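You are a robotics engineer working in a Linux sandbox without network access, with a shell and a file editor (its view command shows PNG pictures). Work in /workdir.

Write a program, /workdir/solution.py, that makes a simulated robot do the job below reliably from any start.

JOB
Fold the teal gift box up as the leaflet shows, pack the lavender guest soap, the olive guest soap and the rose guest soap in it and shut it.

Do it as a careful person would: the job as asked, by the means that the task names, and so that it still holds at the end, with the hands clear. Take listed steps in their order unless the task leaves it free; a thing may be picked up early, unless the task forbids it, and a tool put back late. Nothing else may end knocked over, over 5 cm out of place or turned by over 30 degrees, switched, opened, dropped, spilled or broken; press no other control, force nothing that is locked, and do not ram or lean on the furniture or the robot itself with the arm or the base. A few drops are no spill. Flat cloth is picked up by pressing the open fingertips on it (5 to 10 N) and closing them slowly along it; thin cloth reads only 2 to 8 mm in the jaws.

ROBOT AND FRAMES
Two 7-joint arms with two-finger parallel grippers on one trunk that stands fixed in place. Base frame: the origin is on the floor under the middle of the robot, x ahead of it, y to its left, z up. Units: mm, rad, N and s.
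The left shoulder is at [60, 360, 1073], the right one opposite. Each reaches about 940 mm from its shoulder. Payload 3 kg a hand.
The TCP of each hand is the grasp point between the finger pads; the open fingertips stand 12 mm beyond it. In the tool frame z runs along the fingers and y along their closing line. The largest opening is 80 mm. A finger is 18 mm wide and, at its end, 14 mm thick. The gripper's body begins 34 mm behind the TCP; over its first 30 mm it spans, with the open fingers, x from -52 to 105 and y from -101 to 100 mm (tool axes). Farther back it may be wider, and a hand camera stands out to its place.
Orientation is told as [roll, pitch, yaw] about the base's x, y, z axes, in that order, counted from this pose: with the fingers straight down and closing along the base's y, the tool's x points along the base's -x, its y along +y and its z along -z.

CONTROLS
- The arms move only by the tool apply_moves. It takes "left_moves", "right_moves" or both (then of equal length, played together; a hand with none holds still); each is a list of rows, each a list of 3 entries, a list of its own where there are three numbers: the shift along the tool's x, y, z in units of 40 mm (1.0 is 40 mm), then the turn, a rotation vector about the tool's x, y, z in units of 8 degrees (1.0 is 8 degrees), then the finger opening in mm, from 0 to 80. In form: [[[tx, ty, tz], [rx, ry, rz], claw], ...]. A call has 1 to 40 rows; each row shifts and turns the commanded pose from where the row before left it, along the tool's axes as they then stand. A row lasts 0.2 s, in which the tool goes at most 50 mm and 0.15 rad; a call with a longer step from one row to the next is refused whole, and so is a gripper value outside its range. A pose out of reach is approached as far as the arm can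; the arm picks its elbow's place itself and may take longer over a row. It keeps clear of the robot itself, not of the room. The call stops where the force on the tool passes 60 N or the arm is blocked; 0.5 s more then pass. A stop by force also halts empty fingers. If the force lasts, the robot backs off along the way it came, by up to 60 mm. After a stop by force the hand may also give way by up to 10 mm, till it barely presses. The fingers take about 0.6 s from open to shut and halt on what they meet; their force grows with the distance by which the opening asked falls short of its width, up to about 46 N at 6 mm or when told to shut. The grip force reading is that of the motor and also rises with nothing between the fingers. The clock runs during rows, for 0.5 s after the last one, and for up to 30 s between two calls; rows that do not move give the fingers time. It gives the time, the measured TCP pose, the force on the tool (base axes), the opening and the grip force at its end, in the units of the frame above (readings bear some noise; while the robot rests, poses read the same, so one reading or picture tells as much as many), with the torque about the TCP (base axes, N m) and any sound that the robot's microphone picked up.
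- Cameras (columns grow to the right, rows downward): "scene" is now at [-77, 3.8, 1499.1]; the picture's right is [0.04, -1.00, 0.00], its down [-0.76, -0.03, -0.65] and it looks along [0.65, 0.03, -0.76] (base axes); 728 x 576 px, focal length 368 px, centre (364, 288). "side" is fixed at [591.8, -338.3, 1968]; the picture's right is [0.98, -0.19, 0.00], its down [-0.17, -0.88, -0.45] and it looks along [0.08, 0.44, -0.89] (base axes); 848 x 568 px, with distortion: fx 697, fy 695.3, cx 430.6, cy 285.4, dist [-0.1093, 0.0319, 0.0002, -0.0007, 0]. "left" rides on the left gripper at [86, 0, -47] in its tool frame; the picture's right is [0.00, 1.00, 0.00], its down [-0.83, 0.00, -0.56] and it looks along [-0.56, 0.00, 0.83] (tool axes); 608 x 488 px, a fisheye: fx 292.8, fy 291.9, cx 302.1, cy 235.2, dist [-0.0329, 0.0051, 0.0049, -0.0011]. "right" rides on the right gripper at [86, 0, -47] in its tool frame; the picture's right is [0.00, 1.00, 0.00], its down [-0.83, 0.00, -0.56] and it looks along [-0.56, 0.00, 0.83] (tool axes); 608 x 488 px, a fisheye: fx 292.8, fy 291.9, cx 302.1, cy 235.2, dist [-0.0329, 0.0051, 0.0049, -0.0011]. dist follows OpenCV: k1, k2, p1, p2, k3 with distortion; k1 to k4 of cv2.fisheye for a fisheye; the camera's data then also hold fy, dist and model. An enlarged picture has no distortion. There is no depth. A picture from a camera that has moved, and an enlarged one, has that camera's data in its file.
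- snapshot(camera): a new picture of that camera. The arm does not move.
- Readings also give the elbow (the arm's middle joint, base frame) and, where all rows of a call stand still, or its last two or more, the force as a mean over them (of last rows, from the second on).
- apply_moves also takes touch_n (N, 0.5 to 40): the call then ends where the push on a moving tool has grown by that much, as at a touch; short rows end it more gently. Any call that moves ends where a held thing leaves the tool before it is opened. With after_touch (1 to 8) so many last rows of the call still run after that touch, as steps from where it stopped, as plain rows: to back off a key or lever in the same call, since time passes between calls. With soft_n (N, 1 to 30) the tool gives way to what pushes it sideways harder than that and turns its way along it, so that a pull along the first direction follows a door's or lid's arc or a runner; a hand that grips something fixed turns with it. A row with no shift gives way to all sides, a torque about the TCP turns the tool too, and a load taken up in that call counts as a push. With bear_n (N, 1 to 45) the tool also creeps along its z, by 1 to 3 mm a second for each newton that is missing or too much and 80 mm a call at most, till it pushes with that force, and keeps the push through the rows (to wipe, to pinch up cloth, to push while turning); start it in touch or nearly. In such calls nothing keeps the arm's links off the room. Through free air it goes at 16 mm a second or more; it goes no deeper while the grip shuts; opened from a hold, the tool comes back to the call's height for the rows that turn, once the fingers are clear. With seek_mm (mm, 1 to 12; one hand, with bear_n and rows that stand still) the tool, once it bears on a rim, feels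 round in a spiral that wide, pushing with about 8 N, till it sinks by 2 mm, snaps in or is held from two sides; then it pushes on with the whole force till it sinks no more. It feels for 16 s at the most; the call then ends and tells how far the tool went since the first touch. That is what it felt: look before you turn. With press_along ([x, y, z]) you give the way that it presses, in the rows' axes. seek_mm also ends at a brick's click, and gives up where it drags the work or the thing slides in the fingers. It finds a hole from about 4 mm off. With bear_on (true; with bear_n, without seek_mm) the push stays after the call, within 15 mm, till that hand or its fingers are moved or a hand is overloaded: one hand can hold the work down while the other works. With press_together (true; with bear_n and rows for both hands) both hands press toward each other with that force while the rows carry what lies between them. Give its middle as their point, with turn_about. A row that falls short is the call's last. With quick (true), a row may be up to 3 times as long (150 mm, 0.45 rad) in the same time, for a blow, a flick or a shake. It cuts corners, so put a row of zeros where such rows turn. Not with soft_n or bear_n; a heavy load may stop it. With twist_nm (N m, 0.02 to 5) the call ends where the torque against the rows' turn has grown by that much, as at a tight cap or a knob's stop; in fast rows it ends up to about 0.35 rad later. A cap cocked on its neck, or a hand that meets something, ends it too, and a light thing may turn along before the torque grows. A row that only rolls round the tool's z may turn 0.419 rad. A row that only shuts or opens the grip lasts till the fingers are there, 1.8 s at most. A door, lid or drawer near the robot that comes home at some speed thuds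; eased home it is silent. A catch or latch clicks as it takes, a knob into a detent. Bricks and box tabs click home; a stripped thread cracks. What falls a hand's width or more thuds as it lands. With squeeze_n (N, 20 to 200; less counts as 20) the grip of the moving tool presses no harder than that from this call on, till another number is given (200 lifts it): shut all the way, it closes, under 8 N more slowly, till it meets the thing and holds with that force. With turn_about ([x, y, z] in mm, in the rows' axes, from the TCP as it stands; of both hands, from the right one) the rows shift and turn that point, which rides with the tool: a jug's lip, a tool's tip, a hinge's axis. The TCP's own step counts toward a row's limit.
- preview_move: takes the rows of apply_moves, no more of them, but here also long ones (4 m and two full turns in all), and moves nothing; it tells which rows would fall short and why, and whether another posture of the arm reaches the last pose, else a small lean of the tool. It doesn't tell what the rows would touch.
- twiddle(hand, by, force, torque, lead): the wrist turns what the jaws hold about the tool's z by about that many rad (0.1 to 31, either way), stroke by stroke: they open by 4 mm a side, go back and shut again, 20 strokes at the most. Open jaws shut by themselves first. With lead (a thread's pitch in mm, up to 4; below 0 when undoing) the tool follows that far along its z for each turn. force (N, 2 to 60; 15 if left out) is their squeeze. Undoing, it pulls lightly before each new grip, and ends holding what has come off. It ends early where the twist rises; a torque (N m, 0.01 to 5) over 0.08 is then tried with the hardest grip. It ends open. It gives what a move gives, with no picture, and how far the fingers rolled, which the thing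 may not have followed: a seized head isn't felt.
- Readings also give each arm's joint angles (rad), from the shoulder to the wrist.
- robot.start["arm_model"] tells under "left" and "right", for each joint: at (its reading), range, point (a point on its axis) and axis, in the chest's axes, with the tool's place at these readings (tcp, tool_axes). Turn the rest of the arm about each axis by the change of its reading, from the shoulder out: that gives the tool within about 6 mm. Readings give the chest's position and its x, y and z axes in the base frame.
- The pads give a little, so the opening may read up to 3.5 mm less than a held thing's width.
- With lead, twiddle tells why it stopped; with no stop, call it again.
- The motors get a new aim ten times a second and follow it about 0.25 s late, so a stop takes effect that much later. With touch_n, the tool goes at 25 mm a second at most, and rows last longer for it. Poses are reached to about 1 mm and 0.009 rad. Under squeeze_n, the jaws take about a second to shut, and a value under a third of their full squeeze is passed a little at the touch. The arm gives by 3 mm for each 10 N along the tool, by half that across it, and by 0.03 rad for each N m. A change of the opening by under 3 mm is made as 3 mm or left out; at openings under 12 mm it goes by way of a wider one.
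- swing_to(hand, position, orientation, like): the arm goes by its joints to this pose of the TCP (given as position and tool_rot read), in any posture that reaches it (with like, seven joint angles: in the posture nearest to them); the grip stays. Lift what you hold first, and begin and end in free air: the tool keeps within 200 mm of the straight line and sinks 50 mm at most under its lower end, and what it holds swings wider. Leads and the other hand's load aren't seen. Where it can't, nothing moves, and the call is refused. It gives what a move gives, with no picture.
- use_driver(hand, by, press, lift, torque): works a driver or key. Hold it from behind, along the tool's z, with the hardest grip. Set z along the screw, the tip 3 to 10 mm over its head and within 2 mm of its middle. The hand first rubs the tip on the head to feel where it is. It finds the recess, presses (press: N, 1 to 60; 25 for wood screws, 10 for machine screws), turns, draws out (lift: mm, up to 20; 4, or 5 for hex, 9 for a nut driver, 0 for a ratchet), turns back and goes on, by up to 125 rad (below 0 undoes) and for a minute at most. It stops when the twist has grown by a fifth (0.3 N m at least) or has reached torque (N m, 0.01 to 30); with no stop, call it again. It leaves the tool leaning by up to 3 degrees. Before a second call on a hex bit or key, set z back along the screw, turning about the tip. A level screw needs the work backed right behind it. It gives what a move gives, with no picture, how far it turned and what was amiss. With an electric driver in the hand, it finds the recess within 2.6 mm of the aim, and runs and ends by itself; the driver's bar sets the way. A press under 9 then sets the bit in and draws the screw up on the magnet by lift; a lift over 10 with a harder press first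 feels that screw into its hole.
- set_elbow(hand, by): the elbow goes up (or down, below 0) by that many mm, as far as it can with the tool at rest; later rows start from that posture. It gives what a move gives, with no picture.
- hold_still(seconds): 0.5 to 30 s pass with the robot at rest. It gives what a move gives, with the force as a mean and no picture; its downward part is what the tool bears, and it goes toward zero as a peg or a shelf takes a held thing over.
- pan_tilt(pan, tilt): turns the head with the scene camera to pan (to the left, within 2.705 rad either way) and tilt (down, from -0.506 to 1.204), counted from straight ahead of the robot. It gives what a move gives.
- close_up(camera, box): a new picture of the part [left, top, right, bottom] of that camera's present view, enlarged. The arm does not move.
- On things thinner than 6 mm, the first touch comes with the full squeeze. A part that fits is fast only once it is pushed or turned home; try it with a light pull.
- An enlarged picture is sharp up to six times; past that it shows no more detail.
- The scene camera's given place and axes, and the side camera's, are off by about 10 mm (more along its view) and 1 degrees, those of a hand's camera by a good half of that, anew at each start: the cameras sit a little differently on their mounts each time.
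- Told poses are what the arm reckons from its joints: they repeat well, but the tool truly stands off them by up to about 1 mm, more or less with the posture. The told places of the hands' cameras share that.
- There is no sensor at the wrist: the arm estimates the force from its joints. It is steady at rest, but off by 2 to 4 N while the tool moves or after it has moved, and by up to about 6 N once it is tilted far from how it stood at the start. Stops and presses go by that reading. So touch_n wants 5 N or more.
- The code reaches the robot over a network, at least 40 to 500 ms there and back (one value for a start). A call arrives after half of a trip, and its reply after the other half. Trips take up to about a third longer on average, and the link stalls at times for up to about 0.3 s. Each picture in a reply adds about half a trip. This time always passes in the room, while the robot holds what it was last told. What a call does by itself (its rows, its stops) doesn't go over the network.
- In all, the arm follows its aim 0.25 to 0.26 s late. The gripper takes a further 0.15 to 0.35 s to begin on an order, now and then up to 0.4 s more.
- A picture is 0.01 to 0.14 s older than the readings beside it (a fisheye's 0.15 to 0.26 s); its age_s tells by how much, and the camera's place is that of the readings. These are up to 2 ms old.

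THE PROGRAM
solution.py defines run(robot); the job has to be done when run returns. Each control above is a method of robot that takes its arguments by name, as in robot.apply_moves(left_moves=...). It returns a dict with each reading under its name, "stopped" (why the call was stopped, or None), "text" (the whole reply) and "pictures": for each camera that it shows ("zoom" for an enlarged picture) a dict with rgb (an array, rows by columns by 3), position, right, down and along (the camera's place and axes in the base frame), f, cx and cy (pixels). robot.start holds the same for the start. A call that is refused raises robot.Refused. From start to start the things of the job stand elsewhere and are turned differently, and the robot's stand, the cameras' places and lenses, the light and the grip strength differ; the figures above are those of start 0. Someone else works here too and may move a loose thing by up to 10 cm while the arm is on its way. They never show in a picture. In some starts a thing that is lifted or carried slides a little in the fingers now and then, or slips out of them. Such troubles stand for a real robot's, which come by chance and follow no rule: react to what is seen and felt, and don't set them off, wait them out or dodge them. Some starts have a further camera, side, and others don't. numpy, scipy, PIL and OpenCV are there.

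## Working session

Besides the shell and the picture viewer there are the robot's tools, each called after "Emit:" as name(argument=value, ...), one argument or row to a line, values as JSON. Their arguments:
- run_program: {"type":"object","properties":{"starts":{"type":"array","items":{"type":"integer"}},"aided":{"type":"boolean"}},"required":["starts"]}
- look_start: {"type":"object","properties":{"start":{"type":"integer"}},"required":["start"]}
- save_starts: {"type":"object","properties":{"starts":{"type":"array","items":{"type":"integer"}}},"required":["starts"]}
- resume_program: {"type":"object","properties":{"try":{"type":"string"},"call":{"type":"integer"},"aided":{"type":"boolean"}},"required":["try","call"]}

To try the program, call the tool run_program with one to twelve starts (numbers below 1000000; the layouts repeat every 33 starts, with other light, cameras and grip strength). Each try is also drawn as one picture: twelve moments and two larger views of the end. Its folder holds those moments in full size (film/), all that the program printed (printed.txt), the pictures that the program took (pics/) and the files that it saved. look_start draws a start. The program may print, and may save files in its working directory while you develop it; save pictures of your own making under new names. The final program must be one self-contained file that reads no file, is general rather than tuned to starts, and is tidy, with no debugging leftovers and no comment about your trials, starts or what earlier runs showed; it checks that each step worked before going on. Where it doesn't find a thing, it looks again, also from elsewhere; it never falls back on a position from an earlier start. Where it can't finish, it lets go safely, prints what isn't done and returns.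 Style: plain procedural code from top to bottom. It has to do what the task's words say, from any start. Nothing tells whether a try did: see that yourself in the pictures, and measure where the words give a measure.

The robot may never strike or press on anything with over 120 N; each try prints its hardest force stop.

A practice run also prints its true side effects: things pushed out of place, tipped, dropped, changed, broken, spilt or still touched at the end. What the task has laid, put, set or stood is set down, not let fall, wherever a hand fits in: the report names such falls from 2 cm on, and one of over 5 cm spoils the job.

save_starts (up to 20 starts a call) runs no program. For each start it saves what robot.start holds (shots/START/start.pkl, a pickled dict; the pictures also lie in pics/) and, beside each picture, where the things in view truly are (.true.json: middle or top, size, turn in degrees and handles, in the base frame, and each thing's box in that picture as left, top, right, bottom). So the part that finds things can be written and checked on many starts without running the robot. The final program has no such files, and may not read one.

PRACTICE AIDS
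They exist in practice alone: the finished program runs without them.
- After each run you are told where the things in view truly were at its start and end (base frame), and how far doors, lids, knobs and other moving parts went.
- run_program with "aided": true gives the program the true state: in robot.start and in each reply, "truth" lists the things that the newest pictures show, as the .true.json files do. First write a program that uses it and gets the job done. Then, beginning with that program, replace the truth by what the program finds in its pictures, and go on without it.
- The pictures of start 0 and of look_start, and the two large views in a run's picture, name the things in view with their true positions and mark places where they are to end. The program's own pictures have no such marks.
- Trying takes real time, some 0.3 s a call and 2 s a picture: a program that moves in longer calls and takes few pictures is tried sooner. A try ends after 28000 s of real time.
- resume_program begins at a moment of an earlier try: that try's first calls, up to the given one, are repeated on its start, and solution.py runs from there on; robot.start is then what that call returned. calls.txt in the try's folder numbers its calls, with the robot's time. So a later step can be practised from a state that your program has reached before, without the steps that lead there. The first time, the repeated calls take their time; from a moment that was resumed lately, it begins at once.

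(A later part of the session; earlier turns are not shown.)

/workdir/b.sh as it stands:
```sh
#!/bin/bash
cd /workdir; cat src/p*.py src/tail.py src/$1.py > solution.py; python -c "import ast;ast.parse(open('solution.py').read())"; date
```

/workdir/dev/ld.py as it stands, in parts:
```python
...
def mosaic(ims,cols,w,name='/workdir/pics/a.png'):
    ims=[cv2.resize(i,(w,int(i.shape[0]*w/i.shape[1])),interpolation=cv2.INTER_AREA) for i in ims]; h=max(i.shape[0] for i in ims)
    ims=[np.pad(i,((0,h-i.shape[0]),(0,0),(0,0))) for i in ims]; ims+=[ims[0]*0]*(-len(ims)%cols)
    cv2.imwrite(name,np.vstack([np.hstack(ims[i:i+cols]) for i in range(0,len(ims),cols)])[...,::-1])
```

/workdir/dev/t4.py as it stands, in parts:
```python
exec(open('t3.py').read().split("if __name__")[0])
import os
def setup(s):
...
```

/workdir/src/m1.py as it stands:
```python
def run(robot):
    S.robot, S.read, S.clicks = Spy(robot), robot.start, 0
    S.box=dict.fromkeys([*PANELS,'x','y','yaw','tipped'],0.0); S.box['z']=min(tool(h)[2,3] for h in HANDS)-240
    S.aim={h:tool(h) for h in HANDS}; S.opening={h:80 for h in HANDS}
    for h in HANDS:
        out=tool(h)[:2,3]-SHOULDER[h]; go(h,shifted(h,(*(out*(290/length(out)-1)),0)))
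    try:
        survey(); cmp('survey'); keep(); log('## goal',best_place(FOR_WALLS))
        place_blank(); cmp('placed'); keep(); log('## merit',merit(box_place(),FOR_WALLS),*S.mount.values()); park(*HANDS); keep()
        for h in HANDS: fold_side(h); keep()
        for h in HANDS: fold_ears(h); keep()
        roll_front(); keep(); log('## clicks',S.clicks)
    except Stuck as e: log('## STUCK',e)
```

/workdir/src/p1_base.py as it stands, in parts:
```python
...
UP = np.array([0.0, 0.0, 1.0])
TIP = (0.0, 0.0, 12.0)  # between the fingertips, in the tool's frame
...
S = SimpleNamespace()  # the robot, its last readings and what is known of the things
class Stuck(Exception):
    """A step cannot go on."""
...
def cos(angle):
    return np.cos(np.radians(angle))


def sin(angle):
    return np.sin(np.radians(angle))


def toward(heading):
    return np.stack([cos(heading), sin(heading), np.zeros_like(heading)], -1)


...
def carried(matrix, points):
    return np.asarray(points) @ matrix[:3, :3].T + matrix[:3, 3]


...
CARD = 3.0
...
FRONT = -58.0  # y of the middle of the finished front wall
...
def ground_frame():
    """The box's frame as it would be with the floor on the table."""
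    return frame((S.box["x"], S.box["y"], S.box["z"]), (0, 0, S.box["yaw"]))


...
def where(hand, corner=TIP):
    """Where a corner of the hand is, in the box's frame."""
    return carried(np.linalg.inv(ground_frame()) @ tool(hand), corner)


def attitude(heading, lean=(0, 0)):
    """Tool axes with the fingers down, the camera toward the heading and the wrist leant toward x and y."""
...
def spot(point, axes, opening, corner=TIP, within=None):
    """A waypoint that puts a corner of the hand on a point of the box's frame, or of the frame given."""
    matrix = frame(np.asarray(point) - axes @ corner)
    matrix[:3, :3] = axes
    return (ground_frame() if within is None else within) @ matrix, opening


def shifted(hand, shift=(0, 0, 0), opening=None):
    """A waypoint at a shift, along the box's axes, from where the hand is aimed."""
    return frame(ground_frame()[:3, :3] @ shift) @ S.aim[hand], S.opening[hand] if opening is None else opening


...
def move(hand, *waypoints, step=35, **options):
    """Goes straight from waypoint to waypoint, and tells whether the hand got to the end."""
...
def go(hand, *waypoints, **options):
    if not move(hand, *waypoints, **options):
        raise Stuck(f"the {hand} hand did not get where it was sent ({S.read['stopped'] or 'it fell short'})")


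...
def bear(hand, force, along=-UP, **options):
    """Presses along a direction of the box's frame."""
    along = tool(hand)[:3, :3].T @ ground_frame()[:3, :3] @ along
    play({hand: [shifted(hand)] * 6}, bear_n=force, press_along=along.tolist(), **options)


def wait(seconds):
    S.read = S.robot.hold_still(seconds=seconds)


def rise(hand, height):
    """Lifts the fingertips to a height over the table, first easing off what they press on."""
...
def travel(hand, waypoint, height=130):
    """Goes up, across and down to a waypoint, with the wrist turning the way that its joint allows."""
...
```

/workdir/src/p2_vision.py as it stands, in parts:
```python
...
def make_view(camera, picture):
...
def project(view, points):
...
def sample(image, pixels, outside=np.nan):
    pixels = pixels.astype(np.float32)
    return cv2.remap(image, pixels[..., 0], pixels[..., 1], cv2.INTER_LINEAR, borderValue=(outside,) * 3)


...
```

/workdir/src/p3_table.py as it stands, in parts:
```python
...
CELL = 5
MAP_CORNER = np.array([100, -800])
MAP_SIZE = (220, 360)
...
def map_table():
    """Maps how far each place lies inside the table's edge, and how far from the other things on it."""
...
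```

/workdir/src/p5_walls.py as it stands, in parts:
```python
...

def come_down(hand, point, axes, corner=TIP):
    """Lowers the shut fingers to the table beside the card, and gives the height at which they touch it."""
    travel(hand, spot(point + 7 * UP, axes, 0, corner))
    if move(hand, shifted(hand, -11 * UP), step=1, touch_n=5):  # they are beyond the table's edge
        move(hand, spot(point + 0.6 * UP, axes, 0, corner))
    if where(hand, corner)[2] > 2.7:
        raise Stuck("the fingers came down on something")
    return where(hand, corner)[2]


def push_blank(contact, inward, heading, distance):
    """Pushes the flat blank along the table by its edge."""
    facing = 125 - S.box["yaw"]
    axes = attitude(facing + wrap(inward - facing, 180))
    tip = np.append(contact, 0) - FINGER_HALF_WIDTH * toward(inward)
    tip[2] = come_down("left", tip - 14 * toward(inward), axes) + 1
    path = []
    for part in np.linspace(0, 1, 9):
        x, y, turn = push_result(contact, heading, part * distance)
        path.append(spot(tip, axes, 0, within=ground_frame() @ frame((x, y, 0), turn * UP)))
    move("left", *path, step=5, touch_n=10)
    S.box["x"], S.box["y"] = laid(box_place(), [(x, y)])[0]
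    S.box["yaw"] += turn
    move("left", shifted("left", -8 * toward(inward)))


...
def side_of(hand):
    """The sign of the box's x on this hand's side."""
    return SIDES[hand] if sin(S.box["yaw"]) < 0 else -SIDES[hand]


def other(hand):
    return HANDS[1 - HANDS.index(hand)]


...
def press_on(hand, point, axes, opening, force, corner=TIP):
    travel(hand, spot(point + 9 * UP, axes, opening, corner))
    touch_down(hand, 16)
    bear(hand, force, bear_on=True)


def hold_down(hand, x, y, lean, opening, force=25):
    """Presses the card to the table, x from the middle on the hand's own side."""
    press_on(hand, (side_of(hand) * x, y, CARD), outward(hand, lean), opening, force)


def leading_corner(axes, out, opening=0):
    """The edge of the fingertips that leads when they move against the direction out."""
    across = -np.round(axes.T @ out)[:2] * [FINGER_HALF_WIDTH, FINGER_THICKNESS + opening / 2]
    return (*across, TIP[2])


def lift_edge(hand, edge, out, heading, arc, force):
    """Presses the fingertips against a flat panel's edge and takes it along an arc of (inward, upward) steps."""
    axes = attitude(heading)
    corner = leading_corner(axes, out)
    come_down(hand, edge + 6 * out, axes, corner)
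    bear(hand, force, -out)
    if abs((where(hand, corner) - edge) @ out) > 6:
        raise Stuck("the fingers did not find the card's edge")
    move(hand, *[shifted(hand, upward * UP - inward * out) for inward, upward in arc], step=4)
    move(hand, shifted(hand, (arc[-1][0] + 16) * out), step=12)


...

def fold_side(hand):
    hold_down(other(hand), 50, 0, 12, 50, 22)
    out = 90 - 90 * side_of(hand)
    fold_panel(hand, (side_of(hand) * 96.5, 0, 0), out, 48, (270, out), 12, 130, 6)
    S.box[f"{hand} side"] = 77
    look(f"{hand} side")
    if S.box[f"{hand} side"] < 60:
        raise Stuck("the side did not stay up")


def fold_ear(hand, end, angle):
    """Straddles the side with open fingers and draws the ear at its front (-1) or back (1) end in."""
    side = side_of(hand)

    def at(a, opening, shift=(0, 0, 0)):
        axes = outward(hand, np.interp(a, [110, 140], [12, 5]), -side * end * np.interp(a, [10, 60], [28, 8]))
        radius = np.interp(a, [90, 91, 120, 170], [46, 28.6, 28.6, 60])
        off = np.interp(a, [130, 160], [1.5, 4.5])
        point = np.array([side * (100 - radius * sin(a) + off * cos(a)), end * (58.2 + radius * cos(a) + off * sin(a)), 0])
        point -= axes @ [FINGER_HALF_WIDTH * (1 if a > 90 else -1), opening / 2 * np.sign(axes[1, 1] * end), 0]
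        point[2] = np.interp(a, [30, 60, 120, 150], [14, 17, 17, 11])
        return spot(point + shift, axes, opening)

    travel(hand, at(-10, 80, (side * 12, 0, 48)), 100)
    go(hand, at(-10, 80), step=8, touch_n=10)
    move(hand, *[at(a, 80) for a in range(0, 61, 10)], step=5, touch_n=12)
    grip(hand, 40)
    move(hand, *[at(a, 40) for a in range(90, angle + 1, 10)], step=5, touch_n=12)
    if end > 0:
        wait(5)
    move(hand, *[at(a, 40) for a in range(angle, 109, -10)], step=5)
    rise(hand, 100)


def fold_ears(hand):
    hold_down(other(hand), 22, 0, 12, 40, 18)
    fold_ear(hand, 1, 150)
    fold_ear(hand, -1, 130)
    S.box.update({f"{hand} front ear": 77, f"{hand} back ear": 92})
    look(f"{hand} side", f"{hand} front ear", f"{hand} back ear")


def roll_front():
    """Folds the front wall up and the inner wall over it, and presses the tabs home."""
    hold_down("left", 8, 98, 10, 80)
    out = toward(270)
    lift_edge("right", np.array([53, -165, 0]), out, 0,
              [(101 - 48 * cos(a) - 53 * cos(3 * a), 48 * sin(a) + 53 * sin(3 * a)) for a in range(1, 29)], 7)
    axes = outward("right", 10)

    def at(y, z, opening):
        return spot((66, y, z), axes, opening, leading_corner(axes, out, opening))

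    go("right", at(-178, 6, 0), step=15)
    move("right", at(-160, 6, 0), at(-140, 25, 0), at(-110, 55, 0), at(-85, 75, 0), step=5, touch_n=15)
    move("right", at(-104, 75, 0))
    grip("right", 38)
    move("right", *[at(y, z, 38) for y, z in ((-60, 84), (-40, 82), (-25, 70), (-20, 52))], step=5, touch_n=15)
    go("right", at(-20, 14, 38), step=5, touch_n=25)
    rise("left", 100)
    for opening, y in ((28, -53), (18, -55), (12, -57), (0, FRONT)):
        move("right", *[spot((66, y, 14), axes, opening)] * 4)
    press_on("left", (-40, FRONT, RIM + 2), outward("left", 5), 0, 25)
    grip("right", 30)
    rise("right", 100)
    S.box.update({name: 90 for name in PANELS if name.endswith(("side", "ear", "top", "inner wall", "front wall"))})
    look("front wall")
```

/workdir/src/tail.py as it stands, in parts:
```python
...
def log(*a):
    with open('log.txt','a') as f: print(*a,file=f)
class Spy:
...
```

View /workdir/runs/033_start47/look132.jpg

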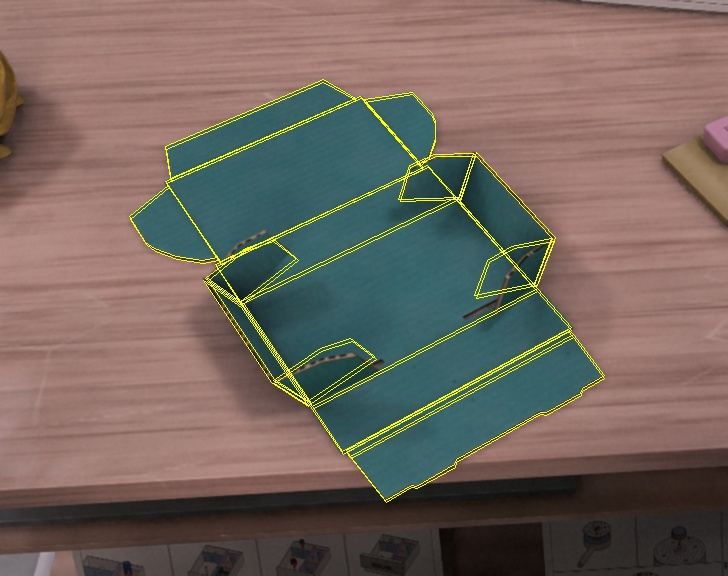

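```bash
cd /workdir && python - <<'E'
s=open('src/p5_walls.py').read()
a=s.index('def lift_edge'); b=s.index('def fold_side')
s=s[:a]+'''def lift_edge(hand, crease, out, width, heading, angle):
    """Presses the fingertips against a flat panel's edge and takes it up, so that it stays off the table."""
    axes = attitude(heading)
    corner = leading_corner(axes, out)
    come_down(hand, crease + (width + 6) * out, axes, corner)
    bear(hand, 12, -out)
    if abs((where(hand, corner) - crease) @ out - width) > 7:
        raise Stuck("the fingers did not find the card's edge")
    move(hand, *[shifted(hand, width * (sin(a) * UP - (1 - cos(a)) * out)) for a in range(3, angle + 1, 3)], step=4)
    move(hand, spot(crease + (width + 16) * out + 30 * UP, axes, 0, corner), step=12)


def behind_panel(width, angle):
    """How far out from the crease and how high the fingertips stand to push a panel over to this angle."""
    radius = np.interp(angle, [70, 90, 110], [width, width - 8, width - 12])
    out = radius * cos(angle) + CARD / 2 * sin(angle) - np.interp(angle, [0, 70, 130, 170], [3, 0, 0, 6])
    return out, max(2.5, radius * sin(angle) + CARD / 2 * (1 - cos(angle)) - np.interp(angle, [70, 90], [8, 0]))


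def fold_panel(hand, crease, out, width, headings, lean, angle, seconds):
    """Lifts a flat panel, pushes it well past where it is to stay, and holds it while the crease sets."""
    out = toward(out)
    lift_edge(hand, crease, out, width, headings[0], 45)

    def at(along, height, part):
        axes = attitude(headings[1], (side_of(hand) * lean * min(1, part), 0))
        return spot(crease + along * out + height * UP, axes, 0, leading_corner(axes, out))

    go(hand, at(width + 16, 30, 0), at(width + 8, 2.5, 0))
    move(hand, *[at(*behind_panel(width, a), a / 90) for a in range(10, angle + 1, 5)], step=5, touch_n=14)
    wait(seconds)
    rise(hand, 100)


'''+s[b:]
s=s.replace('(270, out), 12, 130, 6)','(270, out), 12, 155, 6)').replace('side"] = 77','side"] = 90')
s=s.replace('hold_down(other(hand), 22, 0, 12, 40, 18)','hold_down(other(hand), 45, 0, 12, 40)')
s=s.replace('''range(angle, 109, -10)], step=5)
''','''range(angle, 109, -10)], step=5)
    move(hand, at(80, 80), at(60, 80), step=5)
''')
a=s.index('def roll_front'); b=s.index('    press_on("left", (-40, FRONT')
s=s[:a]+'''def roll_front():
    """Folds the front wall up and the inner wall over it, and presses the tabs home."""
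    hold_down("left", 8, 98, 10, 80)
    crease, out, width = np.array([53, -109.6, 0]), toward(270), 55
    lift_edge("right", crease, out, width, 0, 60)

    def leading(y, z, lean=0):
        axes = attitude(0, (10, -lean))
        return spot((66, y, z), axes, 36, leading_corner(axes, out, 36))

    def backing(z, lean, opening):
        """The outer finger holds the front wall upright while the inner one turns the inner wall down."""
        return spot((66, FRONT - 5, z), attitude(0, (10, -lean)), opening, (0, max(opening, 10) / 2, TIP[2]))

    arc = [behind_panel(width, a) for a in range(15, 81, 5)]
    go("right", leading(-205, 30), leading(-200, 6), leading(-175, 5), step=8)
    move("right", *[leading(crease[1] - along, height) for along, height in arc], step=5, touch_n=15)
    move("right", leading(-100, 55, 10), leading(-75, 59, 25), step=5, touch_n=15)
    move("right", leading(-45, 59, 25), step=5, touch_n=15)
    move("right", backing(38, 25, 36), step=5, touch_n=20)
    move("right", backing(30, 0, 36), step=3, touch_n=25)
    move("right", backing(16, 0, 27), step=3, touch_n=25)
    rise("left", 100)
    for opening in (18, 12, 0):
        move("right", *[backing(14, 0, opening)] * 4)
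'''+s[b:]
open('src/p5_walls.py','w').write(s)
E
cat > r.sh <<'E'
#!/bin/bash
# r.sh state-file 'python statements'
cd /workdir; cat > src/m2.py <<F
def run(robot):
    vars(S).update(_pickle.loads($(python -c "print(open('$1','rb').read() if 0 else '__import__(\"zlib\").decompress('+repr(__import__('zlib').compress(open('$1','rb').read()))+')')")))
    S.robot=Spy(robot); S.robot.n=int('$1'[-7:-4]); wait(0.5)
    try:
        $2
    except Stuck as e: log('## STUCK',e)
F
./b.sh m2
E
chmod +x r.sh; ls runs/033_start7/*.pkl | grep state; ./r.sh runs/033_start7/state091.pkl "[(fold_side(h),keep()) for h in HANDS]; [(fold_ears(h),keep()) for h in HANDS]; roll_front(); keep()"
cat > l.sh <<'E'
#!/bin/bash
sed -E 's/^([0-9]+) t[0-9]+ ([a-z_]+\/)*/\1 /; s/  */ /g; s/\[ /[/g' | cut -c1-${1:-150}
E
chmod +x l.sh
```

```text
runs/033_start7/state019.pkl
runs/033_start7/state090.pkl
runs/033_start7/state091.pkl
runs/033_start7/state109.pkl
runs/033_start7/state127.pkl
runs/033_start7/state151.pkl
runs/033_start7/state175.pkl
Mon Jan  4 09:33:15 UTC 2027
```

Emit:
resume_program(
  try="033_start7",
  call=91,
  aided=true,
)

```text
start 7: the program ran to its end; ended at 279 s after 18 calls; force stops 1, the hardest at 60 N; side effects: none; picture: runs/034_start7/film.png
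truly, at the start (base frame, mm): teal gift box middle [696.0, 344.0, 750.0], turned 43.0 degrees; lavender guest soap middle [761.0, -45.0, 769.0], turned 19.0 degrees; teal gift box inside top [695.0, 345.0, 751.0], turned 43.0 degrees; olive guest soap middle [741.0, 25.0, 769.0], turned 16.0 degrees; rose guest soap middle [721.0, 94.0, 769.0], turned 13.0 degrees; teal gift box left lid wing middle [501.0, 392.0, 750.0], turned to 0.0 degrees (shut 90.0, open 0.0); teal gift box lid middle [582.0, 465.0, 750.0], turned to -0.0 degrees (shut 90.0, open 0.0); teal gift box lid flap middle [530.0, 520.0, 750.0], turned to 0.0 degrees (shut 90.0, open 0.0); teal gift box back wall middle [637.0, 407.0, 750.0], turned to -0.0 degrees (shut 90.0, open 0.0); teal gift box left back ear middle [550.0, 323.0, 750.0], turned to 0.0 degrees (shut 90.0, open 0.0); teal gift box right lid wing middle [660.0, 542.0, 750.0], turned to 0.0 degrees (shut 90.0, open 0.0); teal gift box left side middle [609.0, 261.0, 750.0], turned to 0.0 degrees (shut 90.0, open 0.0); teal gift box right back ear middle [725.0, 489.0, 750.0], turned to 0.0 degrees (shut 90.0, open 0.0); teal gift box right side middle [784.0, 427.0, 750.0], turned to 0.0 degrees (shut 90.0, open 0.0); hand towel middle [710.0, -305.0, 1181.0], its own corners [[589.0, -321.0, 1053.0], [828.0, -304.0, 1055.0], [823.0, -281.0, 1063.0], [592.0, -309.0, 1064.0]], 6% lying open; teal gift box front wall middle [755.0, 282.0, 750.0], turned to -0.0 degrees (shut 90.0, open 0.0)
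truly, at the end (base frame, mm): teal gift box middle [531.0, 282.0, 750.0], turned -80.0 degrees; lavender guest soap middle [761.0, -45.0, 769.0], turned 19.0 degrees; teal gift box inside top [533.0, 283.0, 751.0], turned -80.0 degrees; olive guest soap middle [741.0, 25.0, 769.0], turned 16.0 degrees; rose guest soap middle [721.0, 94.0, 769.0], turned 13.0 degrees; teal gift box left front ear middle [425.0, 386.0, 750.0], turned to -0.0 degrees (shut 90.0, open 0.0); teal gift box left side middle [511.0, 401.0, 750.0], turned to 0.0 degrees (shut 90.0, open 0.0); teal gift box inner wall middle [393.0, 259.0, 750.0], turned to -0.0 degrees (shut 90.0, open 0.0); teal gift box wall top middle [420.0, 263.0, 750.0], turned to -0.0 degrees (shut 90.0, open 0.0); teal gift box front wall middle [447.0, 268.0, 750.0], turned to 0.0 degrees (shut 90.0, open 0.0); teal gift box left back ear middle [595.0, 415.0, 750.0], turned to 0.0 degrees (shut 90.0, open 0.0); teal gift box back wall middle [616.0, 297.0, 750.0], turned to -0.0 degrees (shut 90.0, open 0.0); teal gift box left lid wing middle [680.0, 418.0, 750.0], turned to -0.0 degrees (shut 90.0, open 0.0); hand towel middle [710.0, -305.0, 1181.0], its own corners [[589.0, -321.0, 1053.0], [828.0, -304.0, 1055.0], [823.0, -281.0, 1063.0], [592.0, -309.0, 1064.0]], 6% lying open; teal gift box right front ear middle [465.0, 149.0, 750.0], turned to 0.0 degrees (shut 90.0, open 0.0)
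truly, parts that move: teal gift box left lid wing turns from 90 (shut) to 0 (open) degrees: 0 at the start, 0 to 0 on the way, -0 at the end; teal gift box lid turns from 90 (shut) to 0 (open) degrees: -0 at the start, -0 to -0 on the way, 0 at the end; teal gift box lid flap turns from 90 (shut) to 0 (open) degrees: 0 at the start, 0 to 0 on the way, -0 at the end; teal gift box back wall turns from 90 (shut) to 0 (open) degrees: -0 at the start, -0 to -0 on the way, -0 at the end; teal gift box left back ear turns from 90 (shut) to 0 (open) degrees: 0 at the start, 0 to 0 on the way, 0 at the end; teal gift box right lid wing turns from 90 (shut) to 0 (open) degrees: 0 at the start, 0 to 0 on the way, 0 at the end; teal gift box left side turns from 90 (shut) to 0 (open) degrees: 0 at the start, 0 to 0 on the way, 0 at the end; teal gift box right back ear turns from 90 (shut) to 0 (open) degrees: 0 at the start, 0 to 0 on the way, 0 at the end
```

```bash
cd /workdir; grep -E '=|##|STOP|HEARD' $(ls -d runs/* | tail -1)/log.txt | ./l.sh
```

```text
92 wait LS=0 LFE=0 RFE=0 LBE=0 FW=0 WT=0 IW=0 BW=0 LID=0 LW=0 box=(526,283,750,-80,0) lave=(761,-45,769,19,0) oliv=(741,25,769,16,0) rose=(721,94,769,
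93 travel R [51.4 0.8 9.2] F [-1 -2 0] g50.0 RS=0 RBE=0 RW=0
98 bear L [-161.4 0.7 0.6] F [-1 3 1] g0.3 STOP:d): the force on the tool passed its limit at 60 N (the readings are from after the stop); the command
102 fold_panel L [-69.4 -0.7 17.2] F [-2 1 0] g0.0 box=(531,281,750,-80,0)
## look 1.00 left side 109 t279 [531. 282. -81.] err [0.1 0. -0.3 -0.7] LS=-0/0
## STUCK the side did not stay up
```

```bash
cd /workdir && python - <<'E'
s=open('src/p5_walls.py').read()
a=s.index('def come_down'); b=s.index('def push_blank')
s=s[:a]+'''def come_down(hand, point, axes, corner=TIP):
    """Lowers the shut fingers beside the card till they are just clear of the table, and gives that height."""
    travel(hand, spot(point + 7 * UP, axes, 0, corner))
    beyond_table = move(hand, shifted(hand, -11 * UP), step=1, touch_n=5)
    table = 0.6 if beyond_table else where(hand, corner)[2]
    if table > 2.8:
        raise Stuck("the fingers came down on something")
    move(hand, spot(point + (table + 0.9) * UP, axes, 0, corner))
    return table + 0.9


'''+s[b:]
s=s.replace('toward(inward), axes) + 1','toward(inward), axes)')
s=s.replace('if abs((where(hand, corner) - crease) @ out - width) > 7:','if S.read["stopped"] or abs((where(hand, corner) - crease) @ out - width) > 7:')
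open('src/p5_walls.py','w').write(s)
E
./b.sh m2
```

```text
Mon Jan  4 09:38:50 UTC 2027
```

Emit:
resume_program(
  try="033_start7",
  call=91,
  aided=true,
)

```text
start 7: the program ran to its end; ended at 414 s after 71 calls; force stops 0; side effects: gift box is still touched; gift box right side is still touched; gift box left front ear is still touched; gift box left back ear is still touched; picture: runs/035_start7/film.png
truly, at the start (base frame, mm): teal gift box middle [696.0, 344.0, 750.0], turned 43.0 degrees; lavender guest soap middle [761.0, -45.0, 769.0], turned 19.0 degrees; teal gift box inside top [695.0, 345.0, 751.0], turned 43.0 degrees; olive guest soap middle [741.0, 25.0, 769.0], turned 16.0 degrees; rose guest soap middle [721.0, 94.0, 769.0], turned 13.0 degrees; teal gift box left lid wing middle [501.0, 392.0, 750.0], turned to 0.0 degrees (shut 90.0, open 0.0); teal gift box lid middle [582.0, 465.0, 750.0], turned to -0.0 degrees (shut 90.0, open 0.0); teal gift box lid flap middle [530.0, 520.0, 750.0], turned to 0.0 degrees (shut 90.0, open 0.0); teal gift box back wall middle [637.0, 407.0, 750.0], turned to -0.0 degrees (shut 90.0, open 0.0); teal gift box left back ear middle [550.0, 323.0, 750.0], turned to 0.0 degrees (shut 90.0, open 0.0); teal gift box right lid wing middle [660.0, 542.0, 750.0], turned to 0.0 degrees (shut 90.0, open 0.0); teal gift box left side middle [609.0, 261.0, 750.0], turned to 0.0 degrees (shut 90.0, open 0.0); teal gift box right back ear middle [725.0, 489.0, 750.0], turned to 0.0 degrees (shut 90.0, open 0.0); teal gift box right side middle [784.0, 427.0, 750.0], turned to 0.0 degrees (shut 90.0, open 0.0); hand towel middle [710.0, -305.0, 1181.0], its own corners [[589.0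, -321.0, 1053.0], [828.0, -304.0, 1055.0], [823.0, -281.0, 1063.0], [592.0, -309.0, 1064.0]], 6% lying open; teal gift box front wall middle [755.0, 282.0, 750.0], turned to -0.0 degrees (shut 90.0, open 0.0)
truly, at the end (base frame, mm): teal gift box middle [526.0, 293.0, 750.0], turned -80.0 degrees; lavender guest soap middle [761.0, -45.0, 769.0], turned 19.0 degrees; teal gift box inside top [527.0, 293.0, 751.0], turned -80.0 degrees; olive guest soap middle [741.0, 25.0, 769.0], turned 16.0 degrees; rose guest soap middle [721.0, 94.0, 769.0], turned 13.0 degrees; teal gift box right back ear middle [627.0, 207.0, 773.0], turned to -1.0 degrees (shut 90.0, open 0.0); teal gift box left side middle [509.0, 390.0, 774.0], turned to 85.6 degrees (shut 90.0, open 0.0); teal gift box left back ear middle [573.0, 373.0, 776.0], turned to 86.5 degrees (shut 90.0, open 0.0); teal gift box right side middle [543.0, 193.0, 773.0], turned to 79.0 degrees (shut 90.0, open 0.0); teal gift box left front ear middle [443.0, 352.0, 776.0], turned to 63.1 degrees (shut 90.0, open 0.0); teal gift box front wall middle [441.0, 278.0, 750.0], turned to -0.0 degrees (shut 90.0, open 0.0); teal gift box back wall middle [610.0, 307.0, 750.0], turned to 0.0 degrees (shut 90.0, open 0.0); teal gift box wall top middle [414.0, 274.0, 750.0], turned to -0.0 degrees (shut 90.0, open 0.0); teal gift box right lid wing middle [711.0, 214.0, 750.0], turned to 0.0 degrees (shut 90.0, open 0.0); teal gift box inner wall middle [388.0, 269.0, 750.0], turned to -0.0 degrees (shut 90.0, open 0.0); teal gift box right front ear middle [457.0, 178.0, 773.0], turned to -0.9 degrees (shut 90.0, open 0.0)
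truly, parts that move: teal gift box left lid wing turns from 90 (shut) to 0 (open) degrees: 0 at the start, 0 to 0 on the way, 0 at the end; teal gift box lid turns from 90 (shut) to 0 (open) degrees: -0 at the start, -0 to -0 on the way, 0 at the end; teal gift box lid flap turns from 90 (shut) to 0 (open) degrees: 0 at the start, 0 to 0 on the way, 0 at the end; teal gift box back wall turns from 90 (shut) to 0 (open) degrees: -0 at the start, -0 to -0 on the way, 0 at the end; teal gift box left back ear turns from 90 (shut) to 0 (open) degrees: 0 at the start, -6 to 148.6 on the way, 86.5 at the end; teal gift box right lid wing turns from 90 (shut) to 0 (open) degrees: 0 at the start, 0 to 0 on the way, 0 at the end; teal gift box left side turns from 90 (shut) to 0 (open) degrees: 0 at the start, 0 to 137.4 on the way, 85.6 at the end; teal gift box right back ear turns from 90 (shut) to 0 (open) degrees: 0 at the start, -4 to 0 on the way, -1 at the end
```

```bash
cd /workdir; grep -E '=|##|STOP|HEARD' $(ls -d runs/* | tail -1)/log.txt | ./l.sh
```

```text
92 wait LS=0 LFE=0 RFE=0 LBE=0 FW=0 WT=0 IW=0 BW=0 LID=0 LW=0 box=(526,283,750,-80,0) lave=(761,-45,769,19,0) oliv=(741,25,769,16,0) rose=(721,94,769,
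93 travel R [51.8 0.6 8.7] F [-1 -2 0] g50.0 RS=0 RBE=0 RW=0
99 bear L [-156.5 0.7 1.4] F [-12 1 2] g0.0 box=(529,283,750,-80,0)
100 lift_edge L [-140.5 0.9 36.7] F [-8 1 4] g0.0 LS=48
101 lift_edge L [-167.9 -0.5 29.6] F [1 0 1] g0.0 LS=20
103 fold_panel L [-79. 0. 26.5] F [-7 -2 3] g0.0 touch LS=137 LFE=-6 LBE=-6
105 rise L [-77.4 0.1 46.2] F [-2 0 1] g0.0 LS=115 LFE=-1 LBE=-1
106 rise L [-77.5 0.1 99.9] F [-1 1 1] g0.0 LS=79
109 rise R [52.1 1.4 11.8] F [0 -1 -3] g50.0 box=(527,282,750,-80,0)
## look 0.99 left side 112 t282 [526. 282. -80.] err [-0.5 0.1 -0.3 -0.2] LS=80/79
120 lift_edge R [139.9 1.3 36.2] F [9 -2 4] g0.0 RS=47 box=(528,284,750,-80,0)
121 lift_edge R [168.5 -0.9 29.4] F [1 -2 0] g0.0 RS=19
123 fold_panel R [78.2 1.2 26. ] F [6 0 0] g0.0 touch RS=136 RFE=-3 RBE=-3
125 rise R [77. -0.2 99.4] F [0 -1 -3] g0.0 RS=79 RFE=-1 RBE=-1
## look 0.99 right side 131 t336 [527. 283. -80.] err [-0.2 -0.3 -0.3 0.1] RS=75/79
137 fold_ear L [-63.3 41.9 16.9] F [-1 2 1] g79.9 LBE=62
138 grip L [-63.2 41.9 17.4] F [-1 4 2] g40.2 LS=77 LBE=91
139 fold_ear L [-61.9 0.7 11. ] F [0 2 0] g40.0 LS=74 LBE=149
141 fold_ear L [-61.5 31.3 17.4] F [1 1 1] g40.0 LBE=112
142 fold_ear L [-63.5 40.9 16.6] F [-2 2 1] g79.9 LBE=87
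146 fold_ear L [-63.4 -41.1 18. ] F [-2 -1 2] g79.9 LS=78 LFE=60
147 grip L [-63.1 -41.9 18.3] F [-1 -2 2] g40.2 LFE=85
148 fold_ear L [-61.1 -17.6 14.5] F [-1 1 1] g40.2 LS=76 LFE=129
149 fold_ear L [-61.4 -31.5 17.4] F [-2 3 1] g40.2 LS=74 LFE=106
150 fold_ear L [-64.3 -41.3 16.8] F [-3 1 0] g79.9 LFE=66
## look 0.99 left side,left front ear,left back ear 157 t399 [526. 282. -80.] err [-0.6 -0.5 -0.3 0.1] LS=75/73 LFE=82/66 LBE=81/87
158 travel L [-44.4 0.4 11.3] F [0 1 -1] g40.0 LS=77 box=(526,285,750,-80,0)
159 touch_down L [-44.3 0.6 5.5] F [-1 1 1] g40.0 touch LS=84 LFE=64 box=(526,292,750,-80,0)
161 travel R [109.6 62.8 60.8] F [0 -1 2] g79.9 LS=86
## STUCK the right hand did not get where it was sent (stopped in row 4 (right hand): the force on the tool changed by as much as was asked; the comma
```

```bash
cd /workdir && python - <<'E'
s=open('src/p5_walls.py').read()
s=s.replace('(270, out), 12, 155, 6)','(270, out), 12, 135, 6)').replace('side"] = 90','side"] = 77')
s=s.replace('hold_down(other(hand), 45, 0, 12, 40)','hold_down(other(hand), 22 if S.box[f"{other(hand)} back ear"] > 45 else 45, 0, 12, 40, 20)')
open('src/p5_walls.py','w').write(s)
E
./r.sh runs/035_start7/state157.pkl "fold_ears('right'); keep(); roll_front(); keep()"
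```

```text
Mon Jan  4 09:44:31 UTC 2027
```

Emit:
resume_program(
  try="035_start7",
  call=157,
  aided=true,
)

```text
start 7: the program ran to its end; ended at 540 s after 60 calls; force stops 0; side effects: none; picture: runs/036_start7/film.png
truly, at the start (base frame, mm): teal gift box middle [696.0, 344.0, 750.0], turned 43.0 degrees; lavender guest soap middle [761.0, -45.0, 769.0], turned 19.0 degrees; teal gift box inside top [695.0, 345.0, 751.0], turned 43.0 degrees; olive guest soap middle [741.0, 25.0, 769.0], turned 16.0 degrees; rose guest soap middle [721.0, 94.0, 769.0], turned 13.0 degrees; teal gift box left lid wing middle [501.0, 392.0, 750.0], turned to 0.0 degrees (shut 90.0, open 0.0); teal gift box lid middle [582.0, 465.0, 750.0], turned to -0.0 degrees (shut 90.0, open 0.0); teal gift box lid flap middle [530.0, 520.0, 750.0], turned to 0.0 degrees (shut 90.0, open 0.0); teal gift box back wall middle [637.0, 407.0, 750.0], turned to -0.0 degrees (shut 90.0, open 0.0); teal gift box left back ear middle [550.0, 323.0, 750.0], turned to 0.0 degrees (shut 90.0, open 0.0); teal gift box right lid wing middle [660.0, 542.0, 750.0], turned to 0.0 degrees (shut 90.0, open 0.0); teal gift box left side middle [609.0, 261.0, 750.0], turned to 0.0 degrees (shut 90.0, open 0.0); teal gift box right back ear middle [725.0, 489.0, 750.0], turned to 0.0 degrees (shut 90.0, open 0.0); teal gift box right side middle [784.0, 427.0, 750.0], turned to 0.0 degrees (shut 90.0, open 0.0); hand towel middle [710.0, -305.0, 1181.0], its own corners [[589.0, -321.0, 1053.0], [828.0, -304.0, 1055.0], [823.0, -281.0, 1063.0], [592.0, -309.0, 1064.0]], 6% lying open; teal gift box front wall middle [755.0, 282.0, 750.0], turned to -0.0 degrees (shut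 90.0, open 0.0)
truly, at the end (base frame, mm): teal gift box middle [527.0, 282.0, 750.0], turned -80.0 degrees; lavender guest soap middle [761.0, -45.0, 769.0], turned 19.0 degrees; teal gift box inside top [528.0, 282.0, 751.0], turned -80.0 degrees; olive guest soap middle [741.0, 25.0, 769.0], turned 16.0 degrees; rose guest soap middle [721.0, 94.0, 769.0], turned 13.0 degrees; teal gift box left front ear middle [457.0, 338.0, 774.0], turned to 89.6 degrees (shut 90.0, open 0.0); teal gift box left side middle [510.0, 377.0, 774.0], turned to 89.2 degrees (shut 90.0, open 0.0); teal gift box wall top middle [469.0, 272.0, 798.0], turned to 88.2 degrees (shut 90.0, open 0.0); teal gift box front wall middle [466.0, 271.0, 774.0], turned to 89.4 degrees (shut 90.0, open 0.0); teal gift box inner wall middle [473.0, 272.0, 774.0], turned to 90.9 degrees (shut 90.0, open 0.0); teal gift box left back ear middle [574.0, 361.0, 774.0], turned to 86.7 degrees (shut 90.0, open 0.0); teal gift box right front ear middle [481.0, 205.0, 774.0], turned to 89.6 degrees (shut 90.0, open 0.0); teal gift box left lid wing middle [674.0, 419.0, 750.0], turned to 0.0 degrees (shut 90.0, open 0.0); teal gift box back wall middle [611.0, 297.0, 750.0], turned to -0.0 degrees (shut 90.0, open 0.0); teal gift box right side middle [543.0, 186.0, 774.0], turned to 89.2 degrees (shut 90.0, open 0.0); teal gift box right back ear middle [597.0, 223.0, 774.0], turned to 88.5 degrees (shut 90.0, open 0.0)
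truly, parts that move: teal gift box left lid wing turns from 90 (shut) to 0 (open) degrees: 0 at the start, 0 to 0 on the way, 0 at the end; teal gift box lid turns from 90 (shut) to 0 (open) degrees: -0 at the start, -0 to -0 on the way, 0 at the end; teal gift box lid flap turns from 90 (shut) to 0 (open) degrees: 0 at the start, 0 to 0 on the way, 0 at the end; teal gift box back wall turns from 90 (shut) to 0 (open) degrees: -0 at the start, -0 to 2.2 on the way, -0 at the end; teal gift box left back ear turns from 90 (shut) to 0 (open) degrees: 0 at the start, -6 to 148.6 on the way, 86.7 at the end; teal gift box right lid wing turns from 90 (shut) to 0 (open) degrees: 0 at the start, 0 to 0 on the way, 0 at the end; teal gift box left side turns from 90 (shut) to 0 (open) degrees: 0 at the start, 0 to 137.4 on the way, 89.2 at the end; teal gift box right back ear turns from 90 (shut) to 0 (open) degrees: 0 at the start, -4 to 151.6 on the way, 88.5 at the end
```

```bash
cd /workdir; tail -n +18 $(ls -d runs/* | tail -1)/log.txt | grep -E '=|##|STOP|HEARD' | ./l.sh
```

```text
175 fold_ear R [60.9 -17.7 15.1] F [1 -3 0] g40.2 RS=73 RFE=131
176 fold_ear R [61.5 -31.6 16.4] F [0 -1 0] g40.2 RFE=108
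177 fold_ear R [63.3 -41.6 17.1] F [-1 -1 -1] g79.9 RFE=69
## look 0.95 right side,right front ear,right back ear 184 t465 [526. 283. -80.] err [-0.7 -0.2 -0.3 0.2] RS=73/72 LFE=82/66 RFE=80/69 RBE=93/89
185 travel L [-7.2 97.6 11.3] F [-2 -1 2] g79.9 FL=0
191 bear R [52.5 -175.2 0.4] F [1 -10 0] g0.0 box=(529,283,750,-80,0)
192 lift_edge R [52.5 -145.7 50.3] F [1 -8 4] g0.0 WT=47 IW=15
193 lift_edge R [54.1 -189.7 30.7] F [1 1 1] g0.0 WT=20 IW=2
195 roll_front R [65.6 -151.3 48.6] F [0 -7 2] g35.4 FW=4 WT=61 IW=13
196 roll_front R [65.4 -104.2 46.2] F [1 -7 -1] g35.4 RFE=73 FW=20 WT=98 BW=2 box=(530,283,752,-79,2)
197 roll_front R [65.8 -73.8 47.6] F [0 -7 3] g35.6 LS=75 RS=75 RFE=108 FW=52 IW=9 BW=0 box=(530,283,750,-79,0)
198 roll_front R [65.1 -47.4 48.7] F [-2 -6 6] g37.0 LS=82 RS=81 RFE=124 FW=83 WT=83 IW=7
199 roll_front R [65.3 -41.5 49.4] F [0 -2 4] g36.5 touch LS=89 RS=89 RFE=101 FW=90 WT=86
200 roll_front R [65.6 -48. 17.3] F [-1 2 4] g27.8 RFE=90 WT=98 IW=56
201 rise L [-8.3 98. 13.8] F [-1 1 1] g79.9 box=(527,283,750,-80,0)
202 rise L [-8.4 97.7 101.2] F [-1 2 2] g79.9 LFE=90
203 roll_front R [65.3 -55.2 13.8] F [0 -1 5] g21.6 WT=89 IW=72 box=(525,282,750,-81,0)
204 roll_front R [66. -56.6 14. ] F [-1 1 7] g19.4 WT=81 IW=83
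205 roll_front R [65.7 -59. 13.7] F [-3 1 6] g9.2 WT=71 IW=109
206 rise L [-8.8 98. 129.1] F [-1 1 1] g79.9 box=(527,282,750,-80,0)
209 bear L [-39.9 -57.6 53.1] F [-4 -3 25] g0.0 WT=73 IW=107
210 grip R [66.4 -59.1 13.9] F [-1 0 1] g30.2 HEARD click, click WT=87 IW=92
## look 0.97 front wall 217 t540 [526. 281. -80.] err [-1.1 -0.8 -0.3 -0.4] FW=130/89
```

```bash
cd /workdir/dev && cat > t6.py <<'E'
exec(open('t4.py').read().split("\nif __name__")[0])
import matplotlib; matplotlib.use('Agg'); import matplotlib.pyplot as plt
fig,ax=plt.subplots(1,3,figsize=(15,5))
def uv(c): return np.log(np.array([c[...,0],c[...,2]])/c[...,1])
ims=[]
for s in STARTS:
    D=setup(s); map_table(); T=D['truth']; v=make_view('scene',D['soaps'])
    g=np.mgrid[-10:11:4,-8:9:4,0:1].reshape(3,-1).T[None]*1.0
    col=lambda view,p:np.nanmedian(sample(view.rgb,project(view,np.array(p)+g))[0],0)
    cells=(MAP_CORNER+CELL*np.indices(MAP_SIZE).T)[(S.inside>30)&(S.room>60)][::5]
    table=np.nanmedian(sample(S.scene.rgb,project(S.scene,np.insert(cells*1.0,2,S.box['z'],-1))[None])[0],0)
    o=T['olive guest soap']
    C={'k':table,'c':col(S.scene,carried(ground_frame(),[0,0,3])),'y':col(v,o['centre']+50*toward(o['yaw'])-10*UP),'gray':np.median(S.scene.rgb[500:560,300:450].reshape(-1,3),0)}
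    for n,c in(('lavender','b'),('olive','g'),('rose','r')): C[c]=col(v,np.array(T[n+' guest soap']['centre'])+10*UP)
    for a,ref in zip(ax,('k','c','gray')):
        for k,c in C.items(): a.plot(*(uv(c)-uv(C[ref])),'o',color=k); a.grid(True); a.set_title(ref)
    h=[k for k in D if k.startswith('soap_')][0]
    if s in(0,2,7,47): ims+=[D['soaps']['rgb'],D[h]['rgb']]
plt.tight_layout(); plt.savefig('/workdir/pics/b.png',dpi=70); mosaic(ims,4,400)
E
python t6.py
```

```text
Traceback (most recent call last):
  File "/workdir/dev/t6.py", line 2, in <module>
    import matplotlib; matplotlib.use('Agg'); import matplotlib.pyplot as plt
    ^^^^^^^^^^^^^^^^^
ModuleNotFoundError: No module named 'matplotlib'
```

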